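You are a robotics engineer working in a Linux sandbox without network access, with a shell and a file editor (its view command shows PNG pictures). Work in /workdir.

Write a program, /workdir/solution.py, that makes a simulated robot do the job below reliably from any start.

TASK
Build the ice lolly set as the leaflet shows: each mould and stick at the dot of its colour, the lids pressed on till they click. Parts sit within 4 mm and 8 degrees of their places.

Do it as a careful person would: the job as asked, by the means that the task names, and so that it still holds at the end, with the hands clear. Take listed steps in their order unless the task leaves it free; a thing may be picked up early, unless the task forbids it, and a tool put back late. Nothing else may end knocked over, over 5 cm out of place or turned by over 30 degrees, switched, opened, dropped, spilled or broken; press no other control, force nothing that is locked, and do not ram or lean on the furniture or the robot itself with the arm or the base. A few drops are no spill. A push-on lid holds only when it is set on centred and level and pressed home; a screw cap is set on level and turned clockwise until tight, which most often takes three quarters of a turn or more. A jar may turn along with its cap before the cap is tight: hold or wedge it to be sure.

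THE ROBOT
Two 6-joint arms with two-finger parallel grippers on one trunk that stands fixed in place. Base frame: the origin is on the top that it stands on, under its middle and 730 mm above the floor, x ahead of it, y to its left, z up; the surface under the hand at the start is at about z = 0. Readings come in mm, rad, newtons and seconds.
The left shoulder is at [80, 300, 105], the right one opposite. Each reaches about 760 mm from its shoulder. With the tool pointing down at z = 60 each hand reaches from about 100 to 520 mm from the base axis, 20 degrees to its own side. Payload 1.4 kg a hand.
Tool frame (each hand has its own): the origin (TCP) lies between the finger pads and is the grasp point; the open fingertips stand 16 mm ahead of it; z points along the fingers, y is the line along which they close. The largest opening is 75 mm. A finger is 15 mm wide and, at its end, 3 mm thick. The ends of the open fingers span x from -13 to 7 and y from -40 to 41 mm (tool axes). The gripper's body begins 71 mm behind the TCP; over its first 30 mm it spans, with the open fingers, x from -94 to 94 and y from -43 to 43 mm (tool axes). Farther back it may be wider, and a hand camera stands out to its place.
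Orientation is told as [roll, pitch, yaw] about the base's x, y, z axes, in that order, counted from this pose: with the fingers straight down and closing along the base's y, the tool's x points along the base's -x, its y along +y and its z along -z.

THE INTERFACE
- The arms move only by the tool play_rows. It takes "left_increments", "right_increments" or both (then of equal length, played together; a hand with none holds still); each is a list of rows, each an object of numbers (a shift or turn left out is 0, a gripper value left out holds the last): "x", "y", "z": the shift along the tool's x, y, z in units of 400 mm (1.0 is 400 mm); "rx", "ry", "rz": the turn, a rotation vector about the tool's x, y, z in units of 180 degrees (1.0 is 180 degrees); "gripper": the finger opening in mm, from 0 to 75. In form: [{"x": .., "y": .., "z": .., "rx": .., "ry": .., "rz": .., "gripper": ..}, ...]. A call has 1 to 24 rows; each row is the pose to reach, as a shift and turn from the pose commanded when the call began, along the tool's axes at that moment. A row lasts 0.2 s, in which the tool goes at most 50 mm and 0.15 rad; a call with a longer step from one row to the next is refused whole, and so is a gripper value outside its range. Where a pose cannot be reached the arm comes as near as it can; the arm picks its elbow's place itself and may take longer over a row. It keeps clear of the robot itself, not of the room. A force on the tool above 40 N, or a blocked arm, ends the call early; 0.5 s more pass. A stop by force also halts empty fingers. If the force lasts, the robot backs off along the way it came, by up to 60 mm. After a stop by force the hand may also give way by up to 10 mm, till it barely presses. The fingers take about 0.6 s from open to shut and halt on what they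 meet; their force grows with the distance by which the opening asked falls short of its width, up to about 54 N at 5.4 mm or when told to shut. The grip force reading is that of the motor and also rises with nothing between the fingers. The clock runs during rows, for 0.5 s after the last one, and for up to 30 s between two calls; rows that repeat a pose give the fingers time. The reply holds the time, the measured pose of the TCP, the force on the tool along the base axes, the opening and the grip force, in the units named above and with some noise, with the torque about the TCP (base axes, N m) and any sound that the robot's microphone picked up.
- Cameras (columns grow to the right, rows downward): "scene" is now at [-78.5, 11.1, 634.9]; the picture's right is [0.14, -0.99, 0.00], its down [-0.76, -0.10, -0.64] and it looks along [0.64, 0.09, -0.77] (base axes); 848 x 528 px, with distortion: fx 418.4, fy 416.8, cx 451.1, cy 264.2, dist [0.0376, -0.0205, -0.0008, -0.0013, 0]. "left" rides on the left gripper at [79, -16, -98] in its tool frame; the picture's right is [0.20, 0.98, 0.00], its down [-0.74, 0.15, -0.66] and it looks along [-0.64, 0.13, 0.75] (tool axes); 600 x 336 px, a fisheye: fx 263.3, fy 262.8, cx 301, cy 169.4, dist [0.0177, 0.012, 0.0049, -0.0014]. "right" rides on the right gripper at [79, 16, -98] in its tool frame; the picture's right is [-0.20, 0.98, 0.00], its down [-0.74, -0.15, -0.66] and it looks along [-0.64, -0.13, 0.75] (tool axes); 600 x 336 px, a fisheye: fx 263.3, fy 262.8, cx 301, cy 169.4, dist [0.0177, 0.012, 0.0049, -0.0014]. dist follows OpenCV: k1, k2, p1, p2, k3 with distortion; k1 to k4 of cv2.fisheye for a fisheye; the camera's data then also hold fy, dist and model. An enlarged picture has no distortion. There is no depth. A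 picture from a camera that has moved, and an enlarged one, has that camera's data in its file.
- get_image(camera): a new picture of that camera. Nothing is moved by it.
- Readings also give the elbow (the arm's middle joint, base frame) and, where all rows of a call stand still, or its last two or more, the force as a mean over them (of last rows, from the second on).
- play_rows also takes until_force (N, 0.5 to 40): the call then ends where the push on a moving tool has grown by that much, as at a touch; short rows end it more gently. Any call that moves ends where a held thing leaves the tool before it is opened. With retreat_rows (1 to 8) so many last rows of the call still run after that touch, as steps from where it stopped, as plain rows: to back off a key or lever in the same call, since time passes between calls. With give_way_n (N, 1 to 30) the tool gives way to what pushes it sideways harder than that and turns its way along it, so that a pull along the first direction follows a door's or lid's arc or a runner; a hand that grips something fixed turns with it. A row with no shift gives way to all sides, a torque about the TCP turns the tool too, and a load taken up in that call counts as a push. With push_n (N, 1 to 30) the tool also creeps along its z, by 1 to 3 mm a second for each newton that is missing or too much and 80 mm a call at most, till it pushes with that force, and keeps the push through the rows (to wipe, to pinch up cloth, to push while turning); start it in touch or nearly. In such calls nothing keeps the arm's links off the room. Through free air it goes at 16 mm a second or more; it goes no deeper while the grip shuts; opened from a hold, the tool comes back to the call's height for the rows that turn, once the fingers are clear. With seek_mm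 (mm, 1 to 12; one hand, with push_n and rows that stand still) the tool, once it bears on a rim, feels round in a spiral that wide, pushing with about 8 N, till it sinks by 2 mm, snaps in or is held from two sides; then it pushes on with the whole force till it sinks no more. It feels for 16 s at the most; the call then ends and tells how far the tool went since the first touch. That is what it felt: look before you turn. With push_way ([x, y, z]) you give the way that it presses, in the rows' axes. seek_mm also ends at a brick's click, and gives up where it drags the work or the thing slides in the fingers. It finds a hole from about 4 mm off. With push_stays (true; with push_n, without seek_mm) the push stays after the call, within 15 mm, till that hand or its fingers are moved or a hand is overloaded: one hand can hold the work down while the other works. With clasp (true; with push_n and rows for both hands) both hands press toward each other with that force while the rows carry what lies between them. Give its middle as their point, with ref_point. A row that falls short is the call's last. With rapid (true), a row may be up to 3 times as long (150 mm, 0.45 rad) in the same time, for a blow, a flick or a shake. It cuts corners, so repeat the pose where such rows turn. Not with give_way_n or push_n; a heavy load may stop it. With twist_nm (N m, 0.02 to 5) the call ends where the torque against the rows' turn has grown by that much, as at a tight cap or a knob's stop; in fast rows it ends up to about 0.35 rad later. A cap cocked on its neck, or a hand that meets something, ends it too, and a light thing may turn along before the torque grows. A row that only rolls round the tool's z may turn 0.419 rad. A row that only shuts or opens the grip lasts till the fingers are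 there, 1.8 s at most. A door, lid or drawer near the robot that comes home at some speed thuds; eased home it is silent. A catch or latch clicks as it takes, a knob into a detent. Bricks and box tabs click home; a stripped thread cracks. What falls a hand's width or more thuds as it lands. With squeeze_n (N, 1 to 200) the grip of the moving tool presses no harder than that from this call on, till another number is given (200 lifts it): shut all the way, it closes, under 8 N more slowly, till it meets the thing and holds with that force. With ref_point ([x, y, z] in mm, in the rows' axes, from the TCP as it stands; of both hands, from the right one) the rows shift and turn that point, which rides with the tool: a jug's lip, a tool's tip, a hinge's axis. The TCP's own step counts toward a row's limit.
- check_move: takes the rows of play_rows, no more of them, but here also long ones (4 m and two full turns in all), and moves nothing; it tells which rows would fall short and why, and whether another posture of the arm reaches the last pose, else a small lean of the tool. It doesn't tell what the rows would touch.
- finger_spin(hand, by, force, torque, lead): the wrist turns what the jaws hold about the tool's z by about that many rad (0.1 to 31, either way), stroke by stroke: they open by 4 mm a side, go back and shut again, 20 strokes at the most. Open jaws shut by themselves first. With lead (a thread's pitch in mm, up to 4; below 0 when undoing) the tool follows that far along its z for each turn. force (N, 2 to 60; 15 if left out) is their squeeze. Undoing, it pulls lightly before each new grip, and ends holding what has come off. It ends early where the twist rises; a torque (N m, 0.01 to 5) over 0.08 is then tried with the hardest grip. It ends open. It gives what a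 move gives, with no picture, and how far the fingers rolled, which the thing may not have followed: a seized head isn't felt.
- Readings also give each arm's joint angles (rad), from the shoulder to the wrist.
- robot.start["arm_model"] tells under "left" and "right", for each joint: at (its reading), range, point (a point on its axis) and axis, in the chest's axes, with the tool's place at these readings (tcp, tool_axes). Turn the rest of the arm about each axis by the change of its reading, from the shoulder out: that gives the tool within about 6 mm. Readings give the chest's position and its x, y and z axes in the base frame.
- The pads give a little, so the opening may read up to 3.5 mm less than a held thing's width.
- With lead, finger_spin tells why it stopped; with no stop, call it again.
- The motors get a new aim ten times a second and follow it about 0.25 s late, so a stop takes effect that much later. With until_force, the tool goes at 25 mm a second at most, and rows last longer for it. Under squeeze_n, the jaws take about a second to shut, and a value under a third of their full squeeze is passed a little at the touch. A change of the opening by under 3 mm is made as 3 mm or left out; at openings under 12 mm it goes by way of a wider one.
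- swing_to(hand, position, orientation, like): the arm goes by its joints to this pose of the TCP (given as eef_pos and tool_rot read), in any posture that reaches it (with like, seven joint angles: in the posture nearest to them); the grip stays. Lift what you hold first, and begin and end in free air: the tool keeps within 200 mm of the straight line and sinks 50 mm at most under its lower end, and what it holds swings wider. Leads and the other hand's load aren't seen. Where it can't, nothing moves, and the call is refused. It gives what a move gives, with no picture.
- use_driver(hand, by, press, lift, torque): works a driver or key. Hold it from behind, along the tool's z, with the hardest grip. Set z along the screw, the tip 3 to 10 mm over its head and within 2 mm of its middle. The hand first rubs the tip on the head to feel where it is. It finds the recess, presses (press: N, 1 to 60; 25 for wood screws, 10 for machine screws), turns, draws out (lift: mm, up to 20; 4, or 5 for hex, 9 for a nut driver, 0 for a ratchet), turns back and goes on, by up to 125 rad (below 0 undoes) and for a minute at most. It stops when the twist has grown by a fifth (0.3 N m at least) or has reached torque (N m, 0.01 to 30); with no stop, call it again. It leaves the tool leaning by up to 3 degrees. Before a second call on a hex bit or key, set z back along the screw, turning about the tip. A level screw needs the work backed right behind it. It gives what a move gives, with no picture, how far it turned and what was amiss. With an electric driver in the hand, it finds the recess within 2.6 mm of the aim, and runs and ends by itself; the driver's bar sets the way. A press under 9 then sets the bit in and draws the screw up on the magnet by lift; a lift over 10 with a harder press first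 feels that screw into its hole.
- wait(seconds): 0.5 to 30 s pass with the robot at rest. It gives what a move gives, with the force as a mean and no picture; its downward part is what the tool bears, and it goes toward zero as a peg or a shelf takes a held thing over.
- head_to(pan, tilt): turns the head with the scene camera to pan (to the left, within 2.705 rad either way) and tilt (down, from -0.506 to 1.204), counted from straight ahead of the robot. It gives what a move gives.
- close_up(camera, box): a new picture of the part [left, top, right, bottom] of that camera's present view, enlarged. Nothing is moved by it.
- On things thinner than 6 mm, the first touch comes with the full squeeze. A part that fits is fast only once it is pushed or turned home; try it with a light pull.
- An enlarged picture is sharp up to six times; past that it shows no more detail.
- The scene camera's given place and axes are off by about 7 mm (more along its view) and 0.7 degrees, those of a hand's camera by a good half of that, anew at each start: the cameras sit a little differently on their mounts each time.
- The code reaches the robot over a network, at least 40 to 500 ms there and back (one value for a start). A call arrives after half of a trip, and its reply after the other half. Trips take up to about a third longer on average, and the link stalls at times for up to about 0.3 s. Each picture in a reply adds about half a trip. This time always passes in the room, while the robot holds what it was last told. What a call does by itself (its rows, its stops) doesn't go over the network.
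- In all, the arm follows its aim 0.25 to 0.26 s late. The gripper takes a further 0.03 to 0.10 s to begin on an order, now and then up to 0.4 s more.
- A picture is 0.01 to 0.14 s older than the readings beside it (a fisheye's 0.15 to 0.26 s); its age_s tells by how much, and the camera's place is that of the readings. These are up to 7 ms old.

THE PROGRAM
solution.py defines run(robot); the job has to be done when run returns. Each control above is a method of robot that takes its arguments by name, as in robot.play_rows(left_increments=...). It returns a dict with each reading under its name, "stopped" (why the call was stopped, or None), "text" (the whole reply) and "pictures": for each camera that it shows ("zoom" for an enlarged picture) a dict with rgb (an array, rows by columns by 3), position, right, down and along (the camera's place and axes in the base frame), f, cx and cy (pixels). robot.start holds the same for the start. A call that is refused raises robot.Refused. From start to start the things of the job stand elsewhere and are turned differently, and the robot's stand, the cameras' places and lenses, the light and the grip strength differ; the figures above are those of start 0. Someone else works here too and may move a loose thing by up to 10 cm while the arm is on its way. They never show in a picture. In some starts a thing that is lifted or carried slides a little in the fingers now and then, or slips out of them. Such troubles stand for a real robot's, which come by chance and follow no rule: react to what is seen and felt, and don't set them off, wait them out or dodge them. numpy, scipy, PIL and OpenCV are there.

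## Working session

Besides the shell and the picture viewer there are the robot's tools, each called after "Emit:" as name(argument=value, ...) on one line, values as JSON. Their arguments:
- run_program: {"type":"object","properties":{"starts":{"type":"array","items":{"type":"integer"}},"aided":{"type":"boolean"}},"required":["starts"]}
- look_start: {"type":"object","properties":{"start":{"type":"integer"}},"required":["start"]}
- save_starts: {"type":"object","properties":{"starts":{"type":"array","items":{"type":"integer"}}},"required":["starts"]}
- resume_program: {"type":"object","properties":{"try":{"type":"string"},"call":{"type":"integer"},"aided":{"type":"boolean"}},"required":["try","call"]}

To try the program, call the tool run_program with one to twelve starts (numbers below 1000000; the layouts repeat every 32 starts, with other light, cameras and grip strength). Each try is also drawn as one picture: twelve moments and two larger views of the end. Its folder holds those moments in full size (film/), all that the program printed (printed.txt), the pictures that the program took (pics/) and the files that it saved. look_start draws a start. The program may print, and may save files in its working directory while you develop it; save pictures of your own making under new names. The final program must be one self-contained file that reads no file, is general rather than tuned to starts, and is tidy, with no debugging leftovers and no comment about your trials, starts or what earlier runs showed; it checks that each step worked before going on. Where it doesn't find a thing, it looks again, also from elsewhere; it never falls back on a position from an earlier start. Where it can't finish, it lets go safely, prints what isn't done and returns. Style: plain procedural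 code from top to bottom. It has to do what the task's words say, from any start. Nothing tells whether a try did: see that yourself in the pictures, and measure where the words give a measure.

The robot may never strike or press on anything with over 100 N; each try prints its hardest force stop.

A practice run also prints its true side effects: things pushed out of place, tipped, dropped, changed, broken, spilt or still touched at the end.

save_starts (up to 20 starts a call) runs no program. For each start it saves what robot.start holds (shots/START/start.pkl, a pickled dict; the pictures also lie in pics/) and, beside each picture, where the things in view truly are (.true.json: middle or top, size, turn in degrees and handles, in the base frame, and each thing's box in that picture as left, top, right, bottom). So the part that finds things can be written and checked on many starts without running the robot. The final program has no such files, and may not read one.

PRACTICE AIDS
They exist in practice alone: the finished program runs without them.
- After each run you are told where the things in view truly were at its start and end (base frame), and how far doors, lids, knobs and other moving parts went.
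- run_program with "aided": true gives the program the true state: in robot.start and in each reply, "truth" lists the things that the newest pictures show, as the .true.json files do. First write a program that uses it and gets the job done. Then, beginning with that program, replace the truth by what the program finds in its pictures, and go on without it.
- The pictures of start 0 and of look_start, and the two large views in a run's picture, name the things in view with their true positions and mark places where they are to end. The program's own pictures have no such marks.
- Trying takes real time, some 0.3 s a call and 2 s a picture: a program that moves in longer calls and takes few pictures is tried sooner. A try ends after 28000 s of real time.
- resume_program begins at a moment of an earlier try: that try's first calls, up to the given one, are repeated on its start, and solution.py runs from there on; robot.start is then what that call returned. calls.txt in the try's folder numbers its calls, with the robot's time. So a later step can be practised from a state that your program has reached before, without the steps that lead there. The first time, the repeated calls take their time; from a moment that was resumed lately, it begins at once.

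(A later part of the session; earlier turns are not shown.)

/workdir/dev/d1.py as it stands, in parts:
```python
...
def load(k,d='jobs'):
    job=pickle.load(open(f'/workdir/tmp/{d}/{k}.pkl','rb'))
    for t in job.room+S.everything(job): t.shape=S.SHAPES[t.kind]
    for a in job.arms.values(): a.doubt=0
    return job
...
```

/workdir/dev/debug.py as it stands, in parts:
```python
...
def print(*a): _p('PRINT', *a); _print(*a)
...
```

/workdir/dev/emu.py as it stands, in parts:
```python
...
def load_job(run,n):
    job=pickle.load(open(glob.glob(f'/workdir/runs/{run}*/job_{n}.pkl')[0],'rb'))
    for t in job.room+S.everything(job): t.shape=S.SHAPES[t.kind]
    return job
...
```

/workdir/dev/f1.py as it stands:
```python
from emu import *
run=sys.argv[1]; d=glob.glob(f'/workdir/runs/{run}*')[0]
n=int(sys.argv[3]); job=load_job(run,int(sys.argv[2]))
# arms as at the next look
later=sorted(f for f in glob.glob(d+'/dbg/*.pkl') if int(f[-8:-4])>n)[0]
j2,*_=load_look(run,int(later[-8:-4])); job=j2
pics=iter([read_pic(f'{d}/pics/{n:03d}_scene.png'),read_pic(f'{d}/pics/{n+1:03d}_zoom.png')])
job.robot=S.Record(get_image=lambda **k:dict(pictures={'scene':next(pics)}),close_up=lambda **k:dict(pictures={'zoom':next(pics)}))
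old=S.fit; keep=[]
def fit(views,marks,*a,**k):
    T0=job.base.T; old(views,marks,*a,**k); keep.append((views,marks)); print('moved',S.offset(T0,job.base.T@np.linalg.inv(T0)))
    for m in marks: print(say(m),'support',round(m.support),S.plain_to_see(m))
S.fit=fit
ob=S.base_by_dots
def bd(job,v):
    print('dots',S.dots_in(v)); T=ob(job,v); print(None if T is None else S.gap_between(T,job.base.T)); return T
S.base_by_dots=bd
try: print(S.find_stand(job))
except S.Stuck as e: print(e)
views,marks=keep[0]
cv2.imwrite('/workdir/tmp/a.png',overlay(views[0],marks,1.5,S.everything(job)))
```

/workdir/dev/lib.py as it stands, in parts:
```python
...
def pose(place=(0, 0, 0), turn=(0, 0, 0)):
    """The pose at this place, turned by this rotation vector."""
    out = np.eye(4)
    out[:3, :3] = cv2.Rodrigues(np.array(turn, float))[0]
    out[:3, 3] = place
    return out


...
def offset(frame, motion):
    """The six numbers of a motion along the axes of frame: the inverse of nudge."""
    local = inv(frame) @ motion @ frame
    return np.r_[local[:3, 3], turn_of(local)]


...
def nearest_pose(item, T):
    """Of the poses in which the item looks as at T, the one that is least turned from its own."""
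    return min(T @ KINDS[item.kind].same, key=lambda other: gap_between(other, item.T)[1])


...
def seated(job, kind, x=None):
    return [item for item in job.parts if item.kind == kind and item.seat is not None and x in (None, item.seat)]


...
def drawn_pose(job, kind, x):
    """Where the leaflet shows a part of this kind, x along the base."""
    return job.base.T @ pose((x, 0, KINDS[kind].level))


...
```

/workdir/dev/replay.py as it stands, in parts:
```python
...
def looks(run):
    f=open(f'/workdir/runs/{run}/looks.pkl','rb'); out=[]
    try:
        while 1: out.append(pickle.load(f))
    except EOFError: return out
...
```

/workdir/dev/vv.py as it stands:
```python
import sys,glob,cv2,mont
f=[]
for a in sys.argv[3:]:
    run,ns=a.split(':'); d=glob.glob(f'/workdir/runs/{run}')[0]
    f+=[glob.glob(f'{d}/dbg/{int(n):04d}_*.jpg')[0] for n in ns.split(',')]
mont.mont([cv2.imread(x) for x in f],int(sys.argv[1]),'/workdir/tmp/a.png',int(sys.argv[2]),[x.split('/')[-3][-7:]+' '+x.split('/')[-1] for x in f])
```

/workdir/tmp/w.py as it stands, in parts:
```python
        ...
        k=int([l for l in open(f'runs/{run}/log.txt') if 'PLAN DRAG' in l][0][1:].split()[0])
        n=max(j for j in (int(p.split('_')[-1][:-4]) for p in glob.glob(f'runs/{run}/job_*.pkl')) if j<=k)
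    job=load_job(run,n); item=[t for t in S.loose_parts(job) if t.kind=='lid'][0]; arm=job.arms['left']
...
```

```bash
cd /workdir; cat >> dev/emu.py <<'P'
def call_pics(run):
    d=glob.glob(f'/workdir/runs/{run}*')[0]
    calls=[int(l.split()[0]) for l in open(d+'/calls.txt') if l.split()[-1] in('get_image','close_up')]
    fs=sorted([f for f in glob.glob(d+'/pics/*.png') if not os.path.basename(f).startswith('000')],key=lambda f:int(os.path.basename(f).split('_')[0]))
    assert len(fs)==len(calls),(len(fs),len(calls))
    return dict(zip(calls,fs))
P
sed -i "s#^pics=iter.*#P=call_pics(run); pics=iter([read_pic(P[n]),read_pic(P[n+1])])#" dev/f1.py; cd dev; python3 f1.py 056_start148 554 570;  python3 f1.py 056_start148 554 576
```

```text
dots [('purple', array([599.8, -32.5,  12. ])), ('purple', array([364.5, -62.8,  12. ])), ('purple', array([647.7, -34.8,  12. ])), ('yellow', array([650.8, -17.6,  12. ])), ('yellow', array([376. , -24.3,  12. ])), ('yellow', array([625.1, -16.9,  12. ])), ('yellow', array([588.2, 158.1,  12. ])), ('red', array([606.5,  -1.3,  12. ])), ('red', array([656.4,  -1.5,  12. ])), ('red', array([387.4,  14.4,  12. ])), ('red', array([775.4, 173.5,  12. ])), ('red', array([591.8, 172.3,  12. ])), ('red', array([776.2,  -5.9,  12. ])), ('red', array([630. ,  -0.5,  12. ])), ('orange', array([398.9,  52.7,  12. ])), ('orange', array([596. , 186.5,  12. ])), ('orange', array([776.8,   9.2,  12. ])), ('green', array([410.5,  90.9,  12. ]))]
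(np.float64(4.103457007910853), np.float64(0.0046744926101145645))
moved [ 1.2 -4.  -0.   0.   0.  -0. ]
green dot [406.9  91.1  12.1] yaw -107 tilt 0 m 0.21 seen 32 support -19 False
orange dot [395.2  52.8  12.1] yaw -107 tilt 0 m 0.18 seen 32 support -20 False
red dot [383.4  14.6  12.1] yaw -107 tilt 0 m 0.17 seen 31 support -21 False
yellow dot [371.7 -23.6  12.1] yaw -107 tilt 0 m 0.12 seen 32 support -25 False
purple dot [359.9 -61.9  12.1] yaw -107 tilt 0 m 0.12 seen 33 support -26 False
white base [409.1 -14.2  13. ] yaw -107 tilt 0 m 0.31 seen 820 support 8 False
blue deck [412.3 -15.7  65.5] yaw -107 tilt 5 m 0.45 seen 667 support 34 False
the stand is not to be seen
dots [('purple', array([599.8, -32.5,  12. ])), ('purple', array([364.6, -62.7,  12. ])), ('purple', array([647.7, -34.8,  12. ])), ('yellow', array([650.2, -17.8,  12. ])), ('yellow', array([376. , -24.3,  12. ])), ('yellow', array([625.1, -16.9,  12. ])), ('yellow', array([588.2, 158.2,  12. ])), ('red', array([606.8,  -1.4,  12. ])), ('red', array([656.5,  -1.4,  12. ])), ('red', array([387.4,  14.4,  12. ])), ('red', array([775.4, 173.5,  12. ])), ('red', array([776.2,  -5.9,  12. ])), ('red', array([591.3, 172.4,  12. ])), ('orange', array([398.9,  52.7,  12. ])), ('orange', array([595.5, 186.6,  12. ])), ('green', array([410.5,  90.9,  12. ]))]
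(np.float64(4.116908942625054), np.float64(0.00440589072435015))
moved [ 1.1 -4.  -0.   0.   0.  -0. ]
green dot [406.9  91.1  12.1] yaw -107 tilt 0 m 0.21 seen 32 support -19 False
orange dot [395.2  52.9  12.1] yaw -107 tilt 0 m 0.17 seen 32 support -21 False
red dot [383.4  14.6  12.1] yaw -107 tilt 0 m 0.17 seen 31 support -21 False
yellow dot [371.7 -23.6  12.1] yaw -107 tilt 0 m 0.16 seen 32 support -22 False
purple dot [359.9 -61.8  12.1] yaw -107 tilt 0 m 0.15 seen 34 support -23 False
white base [409.1 -14.2  13. ] yaw -107 tilt 0 m 0.29 seen 820 support -58 False
blue deck [412.4 -15.6  65.5] yaw -107 tilt 5 m 0.46 seen 662 support 42 False
the stand is not to be seen
```

View /workdir/tmp/a.png

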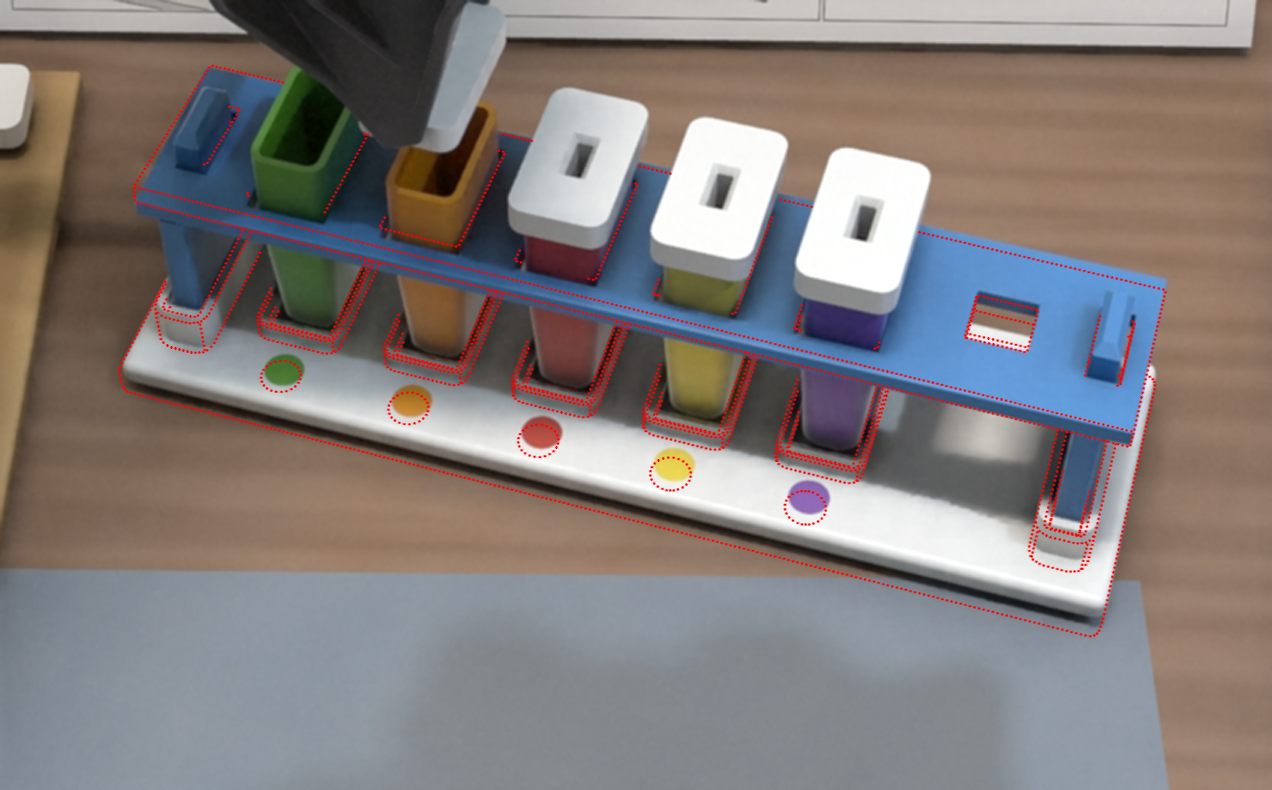

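```bash
cd /workdir/dev; cat > f2.py <<'P'
from emu import *
for d in sorted(glob.glob('/workdir/runs/056_*')+glob.glob('/workdir/runs/052_*')):
    run=os.path.basename(d); out=[]
    ns=sorted(int(f.split('_')[-1][:-4]) for f in glob.glob(d+'/job_*.pkl'))
    for n in ns[3:20:4]+ns[-1:]:
        job=load_job(run,n); dk=S.seated(job,'deck')
        if dk:
            T=S.nearest_pose(dk[0],S.drawn_pose(job,'deck',0)); o=S.offset(S.drawn_pose(job,'deck',0)@S.pose((0,0,3)),dk[0].T@np.linalg.inv(T)); o[3:]=np.degrees(o[3:]); out.append(str(o).replace('  ',' '))
    print(run,*out)
P
python3 f2.py
```

```text
052_start128 [ 0.  0.1 0.1 -0.  0.1 0. ] [-0.5 -0.5 -0.2 -0.2 0.1 0.1] [-0.8 -0.9 -0.1 -0.1 0. -0. ] [-0.5 -0.8 -0.3 -0.2 -0. -0.1] [-0.7 -0.9 -0.2 -0.1 -0. -0. ] [-0.4 -0.7 -0.2 -0.  0.1 -0.1]
052_start129 [ 0.3 0.7 -0. -0. -0. -0. ] [-0.2 0.5 -0.3 -0.  0.  0.1] [-0.  0.3 -0.1 -0.1 -0.1 0.1] [ 0.  0.2 -0.1 -0.1 -0.1 0.1] [-0.1 0.7 -0.1 0. -0.  0. ] [-0.9 1. -0.2 -0.1 0. -0. ]
052_start130 [-0.4 0.1 -0.1 0.1 -0.  0. ] [ 0.5 -0.8 -0.1 0.  0.  0. ] [ 0.6 -1.9 -0.7 0.4 0.1 0.1] [ 0.4 -0.8 -0.6 0. -0.1 0. ] [ 0. -1. -0.1 -0.1 -0.1 -0.1] [ 0.3 -2.5 -0.6 0.4 0.4 0.3]
052_start131 [-0.5 -0.8 -0.2 -0.1 -0. -0. ] [-0.1 1.3 -0.4 -0.  0.  0. ] [ 0.  1. -0.2 -0.1 -0. -0.2] [ 0.3 0.8 -0.3 -0.1 -0.2 -0. ] [ 0.6 1.8 -0.2 -0.1 0. -0.3]
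052_start132 [ 0.4 0.3 -0. -0. -0. -0.2] [ 0.3 -0.9 -0. -0.1 -0.1 -0. ] [-0.1 -0.9 -0.1 -0.2 -0. -0. ] [-0.4 -0.8 -0.2 -0.2 0. -0.1] [-0.7 -1.1 -0.3 -0.1 -0. -0.1] [-0.6 -0.7 -0.1 -0.1 0.1 -0.1]
052_start133 [ 0.4 0.1 0. -0. -0. -0.2] [-0.1 0.4 -0.1 -0. -0.2 -0.3] [ 0.3 -1.1 -0.7 0.2 0.1 0.1] [ 0.5 0.9 -0.6 -0.1 -0.2 -0.3] [ 0.8 0.7 -0.2 -0.1 -0. -0.1] [ 0.8 0.9 -0.1 -0.  0. -0. ]
052_start134 [-0.  0.4 0.3 -0. -0.1 -0.1] [ 0.2 0.9 -0.1 -0.1 0.2 0. ] [-0.4 -0.2 -0.1 -0.1 -0.1 0.2] [-0.6 0.2 -0.3 -0.2 -0.1 -0. ] [-0.9 0. -0.3 -0.2 -0.1 -0.2] [-0.8 0.2 -0.3 -0.1 -0. -0. ]
052_start135 [-0.3 0.4 -0.3 -0.  0.  0. ] [-0.5 -0.8 -0.2 -0.2 -0.1 -0.1] [-0.2 -0.9 -0. -0.2 -0. -0.1] [-0.3 -0.9 -0.1 -0.1 -0.1 -0.1] [-0.4 -1.1 -0.2 -0.1 -0.1 -0.1] [-0.2 -0.7 -0.1 -0.  0.1 -0.1]
052_start136 [ 0.  0.4 -0.3 -0.1 -0.1 0.1] [ 0.2 1.1 -0.4 -0.1 0.1 0.1] [ 0.5 -0.3 -0.8 0.1 0.  0. ] [ 0.7 1.2 -0.6 -0.1 -0.2 -0.2] [ 0.8 0.8 -0.1 -0.2 -0.1 -0.1] [ 1.  0.7 -0.2 0.  0.1 -0.6]
052_start137 [-0.2 0.1 0.3 0. -0.1 -0. ] [-0.8 -0.6 -0.4 -0.1 0.  0.1] [-0.5 -0.8 -0.2 -0.2 -0.1 -0.1] [-0.4 -0.5 -0.2 0. -0.1 0.1] [-0.4 -0.5 -0.2 0. -0.1 0.1] [-0.4 -0.5 -0.2 0. -0.1 0.1]
052_start138 [ 0.1 0.6 0. -0.1 -0.  0.1] [ 0.4 -0.3 -0.3 -0.  0.2 0.2] [-0.7 -0.7 -0.2 -0.2 0. -0.1] [-0.7 -0.7 -0.2 -0.2 0. -0.1] [-0.5 -0.8 -0.4 -0.2 -0. -0. ] [-0.7 -0.5 -0.3 -0.2 0. -0.1]
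052_start156 [-0.7 0.3 0.2 0. -0.1 -0.1] [-0.4 0.3 -0.4 0.  0.1 0.1] [ 0.5 -1.8 -0.4 0. -0.2 0.3] [ 0.5 0.1 -0.2 -0.  0.  0.1] [ 0.5 -0.3 -0.2 -0.1 -0.1 -0.1] [ 0.8 -0. -0.1 -0.1 0.  0.3]
056_start139 [ 0.  0.7 -0.4 0.1 0. -0. ] [-0.7 -0.7 -0.3 -0. -0. -0. ] [-0.4 -0.7 -0.2 -0.1 0. -0.1] [-0.4 -0.6 -0.1 -0.1 -0.1 -0.2] [-0.8 -1.1 -0.2 -0.1 -0.1 -0. ] [-0.6 -0.9 -0.1 -0.1 0.  0. ]
056_start140 [-0.5 0.5 -0.3 0.1 -0. -0.1] [-1. -0.4 0.1 -0.1 -0.1 -0.1] [-0.8 -1.5 -0.5 0.1 0.3 -0.2] [-0.9 -0.6 -0.8 -0.1 -0.3 -0.2] [-0.8 -0.9 -0.1 -0.1 -0. -0.1] [-0.8 -0.9 -0.1 -0.  0.1 0.1]
056_start141 [-0.3 0.1 0.3 0.1 0.  0.2] [-0.5 0. -0.3 -0.1 -0.1 -0.1] [-0.6 -0. -0.2 -0.1 0.  0. ] [-0.8 -0.9 -0.1 -0.1 -0.  0.1] [-0.7 -0.8 -0.2 -0.2 -0.  0. ] [-0.9 -1.1 -0. -0.  0.2 0.2]
056_start142 [ 0.5 -0.  0. -0.  0.  0. ] [ 0.3 -0.7 -0.2 -0.1 0.1 0. ] [-0.4 -0.9 -0.1 -0.2 0. -0. ] [-0.3 -0.5 -0.2 -0.2 -0. -0.2] [-0.2 -1.1 -0.3 -0.2 -0.1 -0.1] [-0.5 -0.6 -0.3 -0.  0. -0.1]
056_start143 [-0.2 0.4 0.2 -0. -0.1 -0.1] [-0.5 -0.4 0. -0.1 -0.1 -0.2] [-0.5 -1.7 -0.5 0. -0.1 0.4] [-0.2 -0.6 -0.3 -0.2 -0.1 -0.2] [-0.3 -1. -0.2 -0.1 -0.1 -0.1] [-0.3 -0.9 -0.2 -0.1 0. -0. ]
056_start144 [ 0.3 -0.7 0.1 -0.1 -0. -0. ] [ 0.7 -0.4 -0.1 -0.2 -0.  0.2] [ 0.8 0.3 -0. -0.1 -0.1 0.1] [ 0.8 0.7 -0.1 -0.2 0. -0. ] [ 0.  0.8 -0.3 -0.1 -0.  0. ] [ 1.  0.9 -0.2 -0.1 0.  0. ]
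056_start145 [-0.6 0.4 0.2 0. -0.1 -0.1] [-0.9 -0.7 -0.2 -0.1 -0.2 -0.1] [-0.5 -0.9 -0.1 -0.2 -0.1 -0.1] [-0.7 -1. -0.1 -0.2 -0. -0.1] [-1. -0.8 -0.1 -0.1 -0.1 -0.1] [-0.9 -0.9 -0.2 -0. -0.1 -0. ]
056_start146 [-0.1 0.6 -0.2 -0.  0.  0. ] [-0.4 0.2 -0.2 -0.1 0.  0.2] [-0.5 -2.4 -0.3 -0.1 -0.1 -0.1] [-0.2 0.6 -0.9 -0. -0.3 0.1] [ 0.  0.7 -0.3 -0.2 -0.1 -0. ] [ 0.1 0.6 -0. -0.1 0.2 0.2]
056_start147 [-0.5 0.2 0.4 -0.  0.  0. ] [-0.2 -0.4 -0.3 -0.1 0. -0.1] [ 0.3 -1.3 -0.7 -0.  0.4 -0.2] [ 0. -0.9 -0.7 -0. -0.3 0. ] [ 0.3 -0.8 -0.1 -0.2 -0.1 -0.1] [ 0.4 -0. -0.1 0.1 0.1 -0.3]
056_start148 [ 0.2 0.  0.2 0. -0.1 -0. ] [ 0.9 -1. -0.1 -0.1 0. -0.1] [ 0.4 3.5 0.5 -5.4 0.4 -0.1] [ 0.4 3.5 0.5 -5.4 0.4 -0.1] [ 0.4 3.5 0.5 -5.4 0.4 -0.1] [ 0.4 3.5 0.5 -5.4 0.4 -0.1]
056_start161 [ 0.4 0.2 0.1 -0.1 0. -0. ] [ 0.4 0.6 -0.2 -0. -0.  0.1] [ 0.6 0.2 -0.7 -0.  0.4 -0.1] [ 0.6 0.3 -0.9 0.  0.5 -0.2] [ 0.7 0. -1.  0.3 0.4 -0.2] [ 0.9 1.1 -0.2 -0.  0.1 0. ]
056_start169 [-0.1 -0.1 -0.3 0. -0.1 -0.1] [ 0.6 -0.6 -0.5 -0.  0.  0.1] [ 0.5 -0.7 -0.1 -0.1 -0. -0.2] [ 0.4 -0.7 -0.2 -0.1 -0. -0.2] [ 0.4 -1.2 -0.3 -0. -0.1 0. ] [ 0.6 -0.4 -0.2 -0. -0. -0.3]
```

```bash
cd /workdir; awk -F'[][ ]' '$2>=406 && $2<=556' runs/056_start148/log.txt | cut -c1-260
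```

```text
[406 491s 503r]   look place hand [ 1.4  0.1  0.6  0.  -0.  -0.1] | [ 0.3 -0.1  0.9 -0.1 -0.5 -0.3] | lid 0.90/281 mould 0.74/54
[406 491s 503r] PLACED white lid [394.  -73.4  89.3] yaw -106.8 tilt 0.5 m 0.90/281 off [ 1.3 -0.5  0.9]
[408 491s 506r] PLAN white lid [347.5 203.7  16.5] yaw -0.7 tilt 0.0 m 0.97/196 x 20 left cost 3.2 skew 0 tilt 21 ['48 [ 2.   0.  21.4] [-0.4  0.  -0.9]'] 
[408 491s 506r]     route left 44 gaps 34 12 12 [-0.2  0.5  1.5  1.5 -0.1  0.2]
[410 498s 508r]     settle (3, 2) x 1 z 67.4 left [-0.8 -0.4 -0.6] 0.2deg F [ 1.7 -2.3  1.3]
[412 498s 510r]   look come_to hand [ 0.9 -1.5 -1.7  0.   0.1  0. ] | [-0.2  0.   0.2  0.1 -0.2  0.2] | lid 0.98/338
[413 500s 511r]     settle (1.5, 3) x 1 z 54.6 left [ 0.4  0.4 -0. ] 0.2deg F [-0.7  1.2  1.1]
[414 501s 511r]     settle (1.1, 4) x 1 z 30.6 left [-0.1  0.3  0.2] 0.2deg F [-2.1  0.2  1.3]
[415 503s 512r]     fingers 0 45 -> 47.1 39.9
[418 505s 516r]   look see_held hand [-1.7  0.1  0.7  0.  -0.   0. ] | [-0.7  0.6 -0.3 -0.2  0.4 -0.1] | lid 0.98/263
[418 505s 516r]     route left 43 gaps 14 14 21 [-0.6  0.6  1.2  1.3 -0.4  1.9]
[421 510s 523r]   stand [-0.   1.2  0.   0.   0.   0.3] 0.23
[423 510s 527r]   look aim hand [ 0.5 -1.1 -0.3 -0.  -0.3 -0. ] | [-0.3  0.1  0.5 -0.  -0.8 -0.1] [ 0.  -0.6  0.   0.   0.  -0.3] | lid 0.87/212 base 0.40/509 deck 0.97/794 mould 0.57/35 mould 0.71/119 mould 0.93/103 lid 0.92/241
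[424 513s 528r]     settle (2, 2) x 1 z 122.5 left [-0.2 -0.5 -2.7] 0.4deg F [ 4.1 -3.5  1.9]
[425 514s 529r]     settle (1.2, 3) x 1 z 113.5 left [-0.3  0.2  2.3] 0.2deg F [ 4.  -3.   1.7]
[427 514s 532r]   look aim hand [ 1.1 -1.  -0.2  0.1 -0.1  0.1] | [ 0.   0.   0.  -0.  -0.4 -0. ] [-0.  -0.4  0.   0.  -0.   0. ] | lid 0.94/200 base 0.31/484 deck 0.99/772 mould 0.58/54 mould 0.62/63 mould 0.86/98 lid 0.92/244
[431 519s 534r]     settle (0.6, 7) x 4 z 110.5 left [-0.4  0.3  0.4] 0.1deg F [-0.4  0.1 -1.6]
[434 523s 539r]     press 8 moved [-0.1  0.8 -0.7] high 4.8 clicks 1
[437 525s 543r]   look aim hand [ 1.6 -1.2  1.   0.1  0.1 -0.2] | [-0.1 -0.   0.   0.   0.5  0. ] [ 0.  -0.2  0.   0.  -0.   0. ] | lid 0.99/158 base 0.37/494 deck 0.96/768 mould 0.54/54 mould 0.73/102 mould 0.82/110 lid 0.92/243
[438 527s 544r]     settle (2, 2) x 1 z 122.5 left [-1.7 -0.6 -1.5] 0.4deg F [ 3.7 -1.2  1.3]
[439 528s 545r]     settle (1.2, 3) x 1 z 113.5 left [-0.2 -1.   1.5] 0.3deg F [ 2.5 -1.5  1.4]
[441 528s 548r]   look aim hand [ 2.  -0.7  0.2  0.  -0.   0.1] | [ 0.1  0.  -0.1  0.   0.1  0. ] [ 0.1  0.   0.   0.  -0.  -0. ] | lid 0.99/152 base 0.30/509 deck 0.98/733 mould 0.81/52 mould 0.62/81 mould 0.87/92 lid 0.92/243
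[446 533s 551r]     settle (0.6, 7) x 5 z 110.4 left [-0.3 -0.5 -0.5] 0.1deg F [-4.1  1.8 -0.8]
[449 538s 556r]     press 8 moved [-0.4  0.8  0.1] high 5.0 clicks 1
[452 539s 561r]   look aim hand [ 2.4 -0.5  0.8 -0.   0.2  0.4] | [ 0.1  0.  -0.2  0.2  0.1  0.1] [ 0.1 -0.4  0.   0.  -0.   0.2] | lid 0.99/150 base 0.37/525 deck 0.97/756 mould 0.70/60 mould 0.67/112 mould 0.97/109 lid 0.92/242
[453 542s 562r]     settle (2, 2) x 1 z 122.2 left [-0.7 -0.5  1. ] 0.2deg F [ 6.  -2.3  0.7]
[456 544s 564r]     settle (1.2, 3) x 3 z 113.2 left [ 0.6 -0.7  2.9] 0.3deg F [-0.7  0.8 -1.9]
[458 544s 566r]   look aim hand [ 1.2 -1.2  0.   0.1 -0.  -0. ] | [ 0.1 -0.  -0.1  0.   0.1 -0. ] [-0.1 -0.   0.  -0.  -0.   0.1] | lid 0.96/185 base 0.34/555 deck 0.98/739 mould 0.71/60 mould 0.53/79 mould 0.84/95 lid 0.91/244
[460 547s 568r]     settle (0.6, 7) x 2 z 110.0 left [-0.1  0.4  0.4] 0.2deg F [-2.   2.4 -0.7]
[463 552s 573r]     press 8 moved [ 0.2  0.3 -0.3] high 3.7 clicks 1
[465 557s 580r]     press 22 moved [ 3.4 -0.3 -1.4] high 2.3 clicks 1
[467 565s 589r]     press 31 moved [-1.3  0.1 -0.6] high 1.7 clicks 1
[468 567s 591r] FAILED white lid [405.2 -34.2 114.7] yaw 73.9 tilt 0.4 m 0.96/185 off [ 0.5 -0.7 26.2]
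[468 567s 591r] PRINT Trying again: the white lid does not go in
[471 568s 594r]   look see_held hand [ 1.6 -0.5  1.2 -0.  -0.1 -0. ] | [ 0.1 -0.1 -0.2  0.2  0.5  0.2] | lid 0.97/158
[471 568s 594r]     route left 2 gaps 23 21 21 [-0.6  0.6  1.1  1.3 -0.4  1.9]
[474 570s 598r]   stand [-0.1  0.2  0.   0.   0.  -0. ] 0.19
[476 570s 601r]   look aim hand [ 1.4 -0.3 -0.5  0.2  0.3  0.1] | [-0.2  0.1  0.4 -0.1 -0.9 -0.1] [ 0.2 -0.5  0.   0.  -0.  -0.2] | lid 0.87/207 base 0.35/504 deck 0.98/774 mould 0.64/68 mould 0.65/120 mould 0.88/117 lid 0.92/241
[477 573s 602r]     settle (2, 2) x 1 z 122.2 left [ 0.4 -0.6  2.8] 0.6deg F [ 5.4 -2.5  1.1]
[478 574s 602r]     settle (1.2, 3) x 1 z 113.2 left [ 0.2 -0.6  0.1] 0.5deg F [ 3.1 -1.3  0.5]
[480 574s 605r]   look aim hand [ 1.4 -1.2  0.3  0.1 -0.1 -0. ] | [ 0.  -0.  -0.1  0.   0.3  0. ] [-0.1 -0.2  0.   0.  -0.  -0. ] | lid 0.96/186 base 0.34/526 deck 0.99/755 mould 0.66/68 mould 0.61/76 mould 0.81/98 lid 0.92/245
[487 581s 610r]     settle (0.6, 7) x 7 z 110.1 left [ 0.1 -0.1 -0.1] 0.1deg F [ 2.9 -2.1  2.1]
[490 586s 614r]     press 8 moved [-0.4  0.  -0.4] high -0.7 clicks 1
[491 590s 618r]    TEXT ['heard: snap']
[492 592s 620r]     press 22 moved [-0.5  1.  -1.5] high -2.2 clicks 2
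[493 593s 621r]     fingers 57.0 -> 57.2 0.0
[496 595s 624r]   look place hand [ 1.7 -0.1  1.4  0.  -0.   0. ] | [ 0.5  0.1  0.2  0.2 -0.3 -0.1] | lid 0.97/286 mould 0.54/52
[496 595s 624r] PLACED white lid [406.6 -35.2  88.7] yaw 73.5 tilt 0.4 m 0.97/286 off [1.  1.5 0.2]
[498 595s 626r] PLAN white lid [401.7 203.2  16.5] yaw -0.6 tilt 0.0 m 0.97/194 x -20 left cost 3.2 skew 0 tilt 9 ['48 [-0.4  0.  20.7] [-0.2  0.  -1. ]'] 
[498 595s 626r]     route left 43 gaps 35 14 14 [-0.2  0.6  1.3  1.4 -0.   0.2]
[500 602s 629r]     settle (3, 2) x 1 z 66.7 left [1.9 0.1 1.9] 0.3deg F [-4.7  1.3 -0.6]
[502 602s 631r]   look come_to hand [ 1.4 -1.9 -1.3 -0.  -0.1  0. ] | [-0.3 -0.   0.3  0.2 -0.1  0.1] | lid 0.98/379
[505 606s 633r]     settle (1.5, 3) x 3 z 54.0 left [0.8 0.1 1. ] 0.2deg F [ 1.6 -0.5 -1.4]
[506 607s 633r]     settle (1.1, 4) x 1 z 30.0 left [-0.6  0.2 -1.8] 0.2deg F [ 0.3 -0.3  2. ]
[507 608s 634r]     fingers 0 45 -> 47.1 40.6
[510 610s 638r]   look see_held hand [-1.7 -0.1  0.8 -0.  -0.1  0. ] | [-0.3  0.6 -0.2 -0.2  0.3 -0.2] | lid 0.96/290
[510 610s 639r]     route left 42 gaps 18 18 20 [-0.5  0.6  1.1  1.4 -0.2  1.8]
[513 615s 644r]   stand [-0.   0.1 -0.   0.   0.   0. ] 0.19
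[515 615s 647r]   look aim hand [ 0.9 -0.6 -1.   0.3  0.4  0. ] | [-0.2  0.1  0.3  0.1 -0.4  0.1] [ 0.   0.1  0.   0.   0.  -0.1] | lid 0.89/248 base 0.40/543 deck 0.94/838 mould 0.71/49 mould 0.77/143 mould 0.89/138 lid 0.99/247
[516 618s 648r]     settle (2, 2) x 1 z 122.8 left [-0.8 -1.1 -1.4] 0.3deg F [ 7.3 -3.3  2.8]
[518 620s 649r]     settle (1.2, 3) x 2 z 113.8 left [ 0.4 -0.9  1.5] 0.3deg F [ 0.7  0.  -1.8]
[520 620s 652r]   look aim hand [ 1.5 -0.6 -0.7  0.3  0.   0.2] | [ 0.2 -0.  -0.3  0.1  0.1  0. ] [ 0.1 -0.3  0.  -0.   0.  -0.1] | lid 0.95/203 base 0.26/532 deck 0.97/713 mould 0.61/41 mould 0.73/97 mould 0.90/102 lid 0.98/254
[523 624s 654r]     settle (0.6, 7) x 3 z 110.4 left [-0.5  0.2  0.4] 0.2deg F [ 0.   0.4 -1.9]
[526 628s 658r]     press 8 moved [ 0.8  0.6 -1.4] high 3.9 clicks 2
[528 633s 664r]     press 22 moved [ 0.7 -0.9 -0.5] high 3.4 clicks 2
[530 640s 674r]     press 31 moved [ 3.7 -0.2 -1.1] high 2.3 clicks 2
[533 641s 678r]   look aim hand [ 1.1 -1.4 -0.  -0.2 -0.9 -0.2] | [-0.2  0.1  0.3 -0.1 -0.1 -0.1] [-0.   2.5  0.  -0.   0.   0.2] | lid 0.88/248 base 0.37/647 deck 0.97/590 mould 0.65/68 mould 0.58/111 mould 0.65/164 lid 0.63/249
[534 643s 679r]     settle (2, 2) x 1 z 122.8 left [1.1 1.  0.9] 0.2deg F [-3.3  2.2 -2. ]
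[537 646s 681r]     settle (1.2, 3) x 3 z 113.8 left [0.9 0.7 0.4] 0.2deg F [-2.1  0.4 -1.2]
[539 646s 683r]   look aim hand [ 1.5 -1.2  1.  -0.6 -1.   0.4] | [ 0.  -0.1 -0.1 -0.   0.3 -0. ] [-0.   0.9  0.  -0.   0.   0.1] | lid 0.96/215 base 0.37/609 deck 0.98/586 mould 0.61/63 mould 0.57/94 mould 0.81/132 lid 0.86/256
[545 653s 688r]     settle (0.6, 7) x 6 z 110.7 left [ 0.3  0.2 -0.6] 0.1deg F [ 2.9 -2.7  0.9]
[548 657s 693r]     press 8 moved [-2.4  1.  -0.9] high 0.1 clicks 2
[549 660s 696r]    TEXT ['heard: snap']
[550 662s 698r]     press 22 moved [ 0.4  0.7 -1.8] high -1.7 clicks 3
[551 663s 699r]     fingers 57.0 -> 57.0 0.2
[554 665s 702r]   look place hand [ 1.8 -1.7  1.1 -0.1  0.1 -0.2] | [-2.9  0.5 -0.2  0.5 -0.8  0. ] | lid 0.98/290 mould 0.53/69
[554 665s 702r] PLACED white lid [418.9   2.5  88.3] yaw 73.8 tilt 1.0 m 0.98/290 off [ 1.3 -0.8 -0.2]
[556 665s 705r] PLAN white lid [455.7 202.8  16.5] yaw -0.2 tilt 0.0 m 0.97/85 x -60 left cost 3.8 skew 0 tilt 27 ['48 [-7.3  0.  20.3] [ 0.5  0.  -0.9]'] 
[556 665s 705r]     route left 47 gaps 38 17 17 [-0.3  0.2  1.8  0.7  0.1  0.2]
```

```bash
cd /workdir; python3 dev/vv.py 1 1600 056_start148:520,533,539; cat > dev/f3.py <<'P'
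from emu import *
f=open(glob.glob(f'/workdir/runs/{sys.argv[1]}*/looks.pkl')[0],'rb')
while True:
    try: n,who,hand,kind,q,trail,fix0,fix,T,g=pickle.load(f)
    except EOFError: break
    if int(sys.argv[2])<=n<=int(sys.argv[3]):
        o=S.offset(S.pose(T[:3,3]),fix@np.linalg.inv(fix0)); o[3:]=np.degrees(o[3:]); print(n,who,hand,kind,o,np.round(np.degrees(trail)*100))
P
cd dev; python3 f3.py 056_start148 406 556
```

```text
406 place left lid [-0.4  1.4 -0.2  0.   0.  -0.1] [-13.  -3.   2.  -4.   1.  -4.]
412 come_to left lid [ 1.9 -1.7 -1.6 -0.  -0.   0. ] [-13.   3.  -2.  -4.  -8.  -2.]
418 see_held left lid [-1.5  0.1  0.5  0.  -0.   0. ] [-12.   3.   2.  -4.  -3.   0.]
423 aim left lid [-1.3  0.2 -1.1 -0.  -0.3 -0. ] [14. -3.  2. -4. -1. -5.]
427 aim left lid [-0.5  0.  -0.   0.1 -0.1  0.1] [-2. -3.  2. -4.  0. -5.]
437 aim left lid [-0.2 -0.   0.3  0.1  0.1 -0.2] [-11.  -3.   2.  -4.   7.   2.]
441 aim left lid [ 0.5  0.4 -0.3  0.  -0.1  0.1] [14. -3.  2. -4.  1.  0.]
452 aim left lid [ 0.5  0.4 -0.1 -0.1  0.2  0.3] [ 6. -3.  2. -4. -8. -5.]
458 aim left lid [-0.3 -0.2 -1.   0.1  0.  -0. ] [14. -3.  2. -4. -7. -2.]
471 see_held left lid [ 0.5  0.2  0.6 -0.  -0.  -0. ] [-9. -3.  2. -4.  5. -5.]
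476 aim left lid [-0.4  0.9 -1.6  0.2  0.3  0.1] [12. -3.  2. -4. -6. -5.]
480 aim left lid [-0.3 -0.1 -0.8  0.2  0.1 -0. ] [13. -3.  2. -4. -4. -5.]
496 place left lid [-0.1  1.1  0.5  0.  -0.   0. ] [-6. -3.  2. -4. -5. -2.]
502 come_to left lid [ 1.6 -1.9 -1.2 -0.  -0.1  0. ] [-8.  3. -2.  3. -8. -0.]
510 see_held left lid [-1.4 -0.2  0.2 -0.  -0.   0. ] [ 3.  3. -2. -4. -3. -4.]
515 aim left lid [-0.7  0.4 -1.1  0.3  0.3  0. ] [11. -3.  2. -4.  3. -5.]
520 aim left lid [ 0.3  0.5 -1.1  0.3 -0.   0.1] [14. -3.  2. -4. -6. -5.]
533 aim left lid [-0.7 -0.3 -0.4 -0.2 -0.9 -0.3] [-6. -3.  2. -4. -2. -5.]
539 aim left lid [-0.3 -0.2  0.5 -0.5 -1.   0.3] [-10.  -3.   2.  -4.  -5.  -5.]
554 place left lid [ 0.2 -0.8 -0.3 -0.   0.2 -0.2] [-3. -3.  2. -4.  1. -5.]
```

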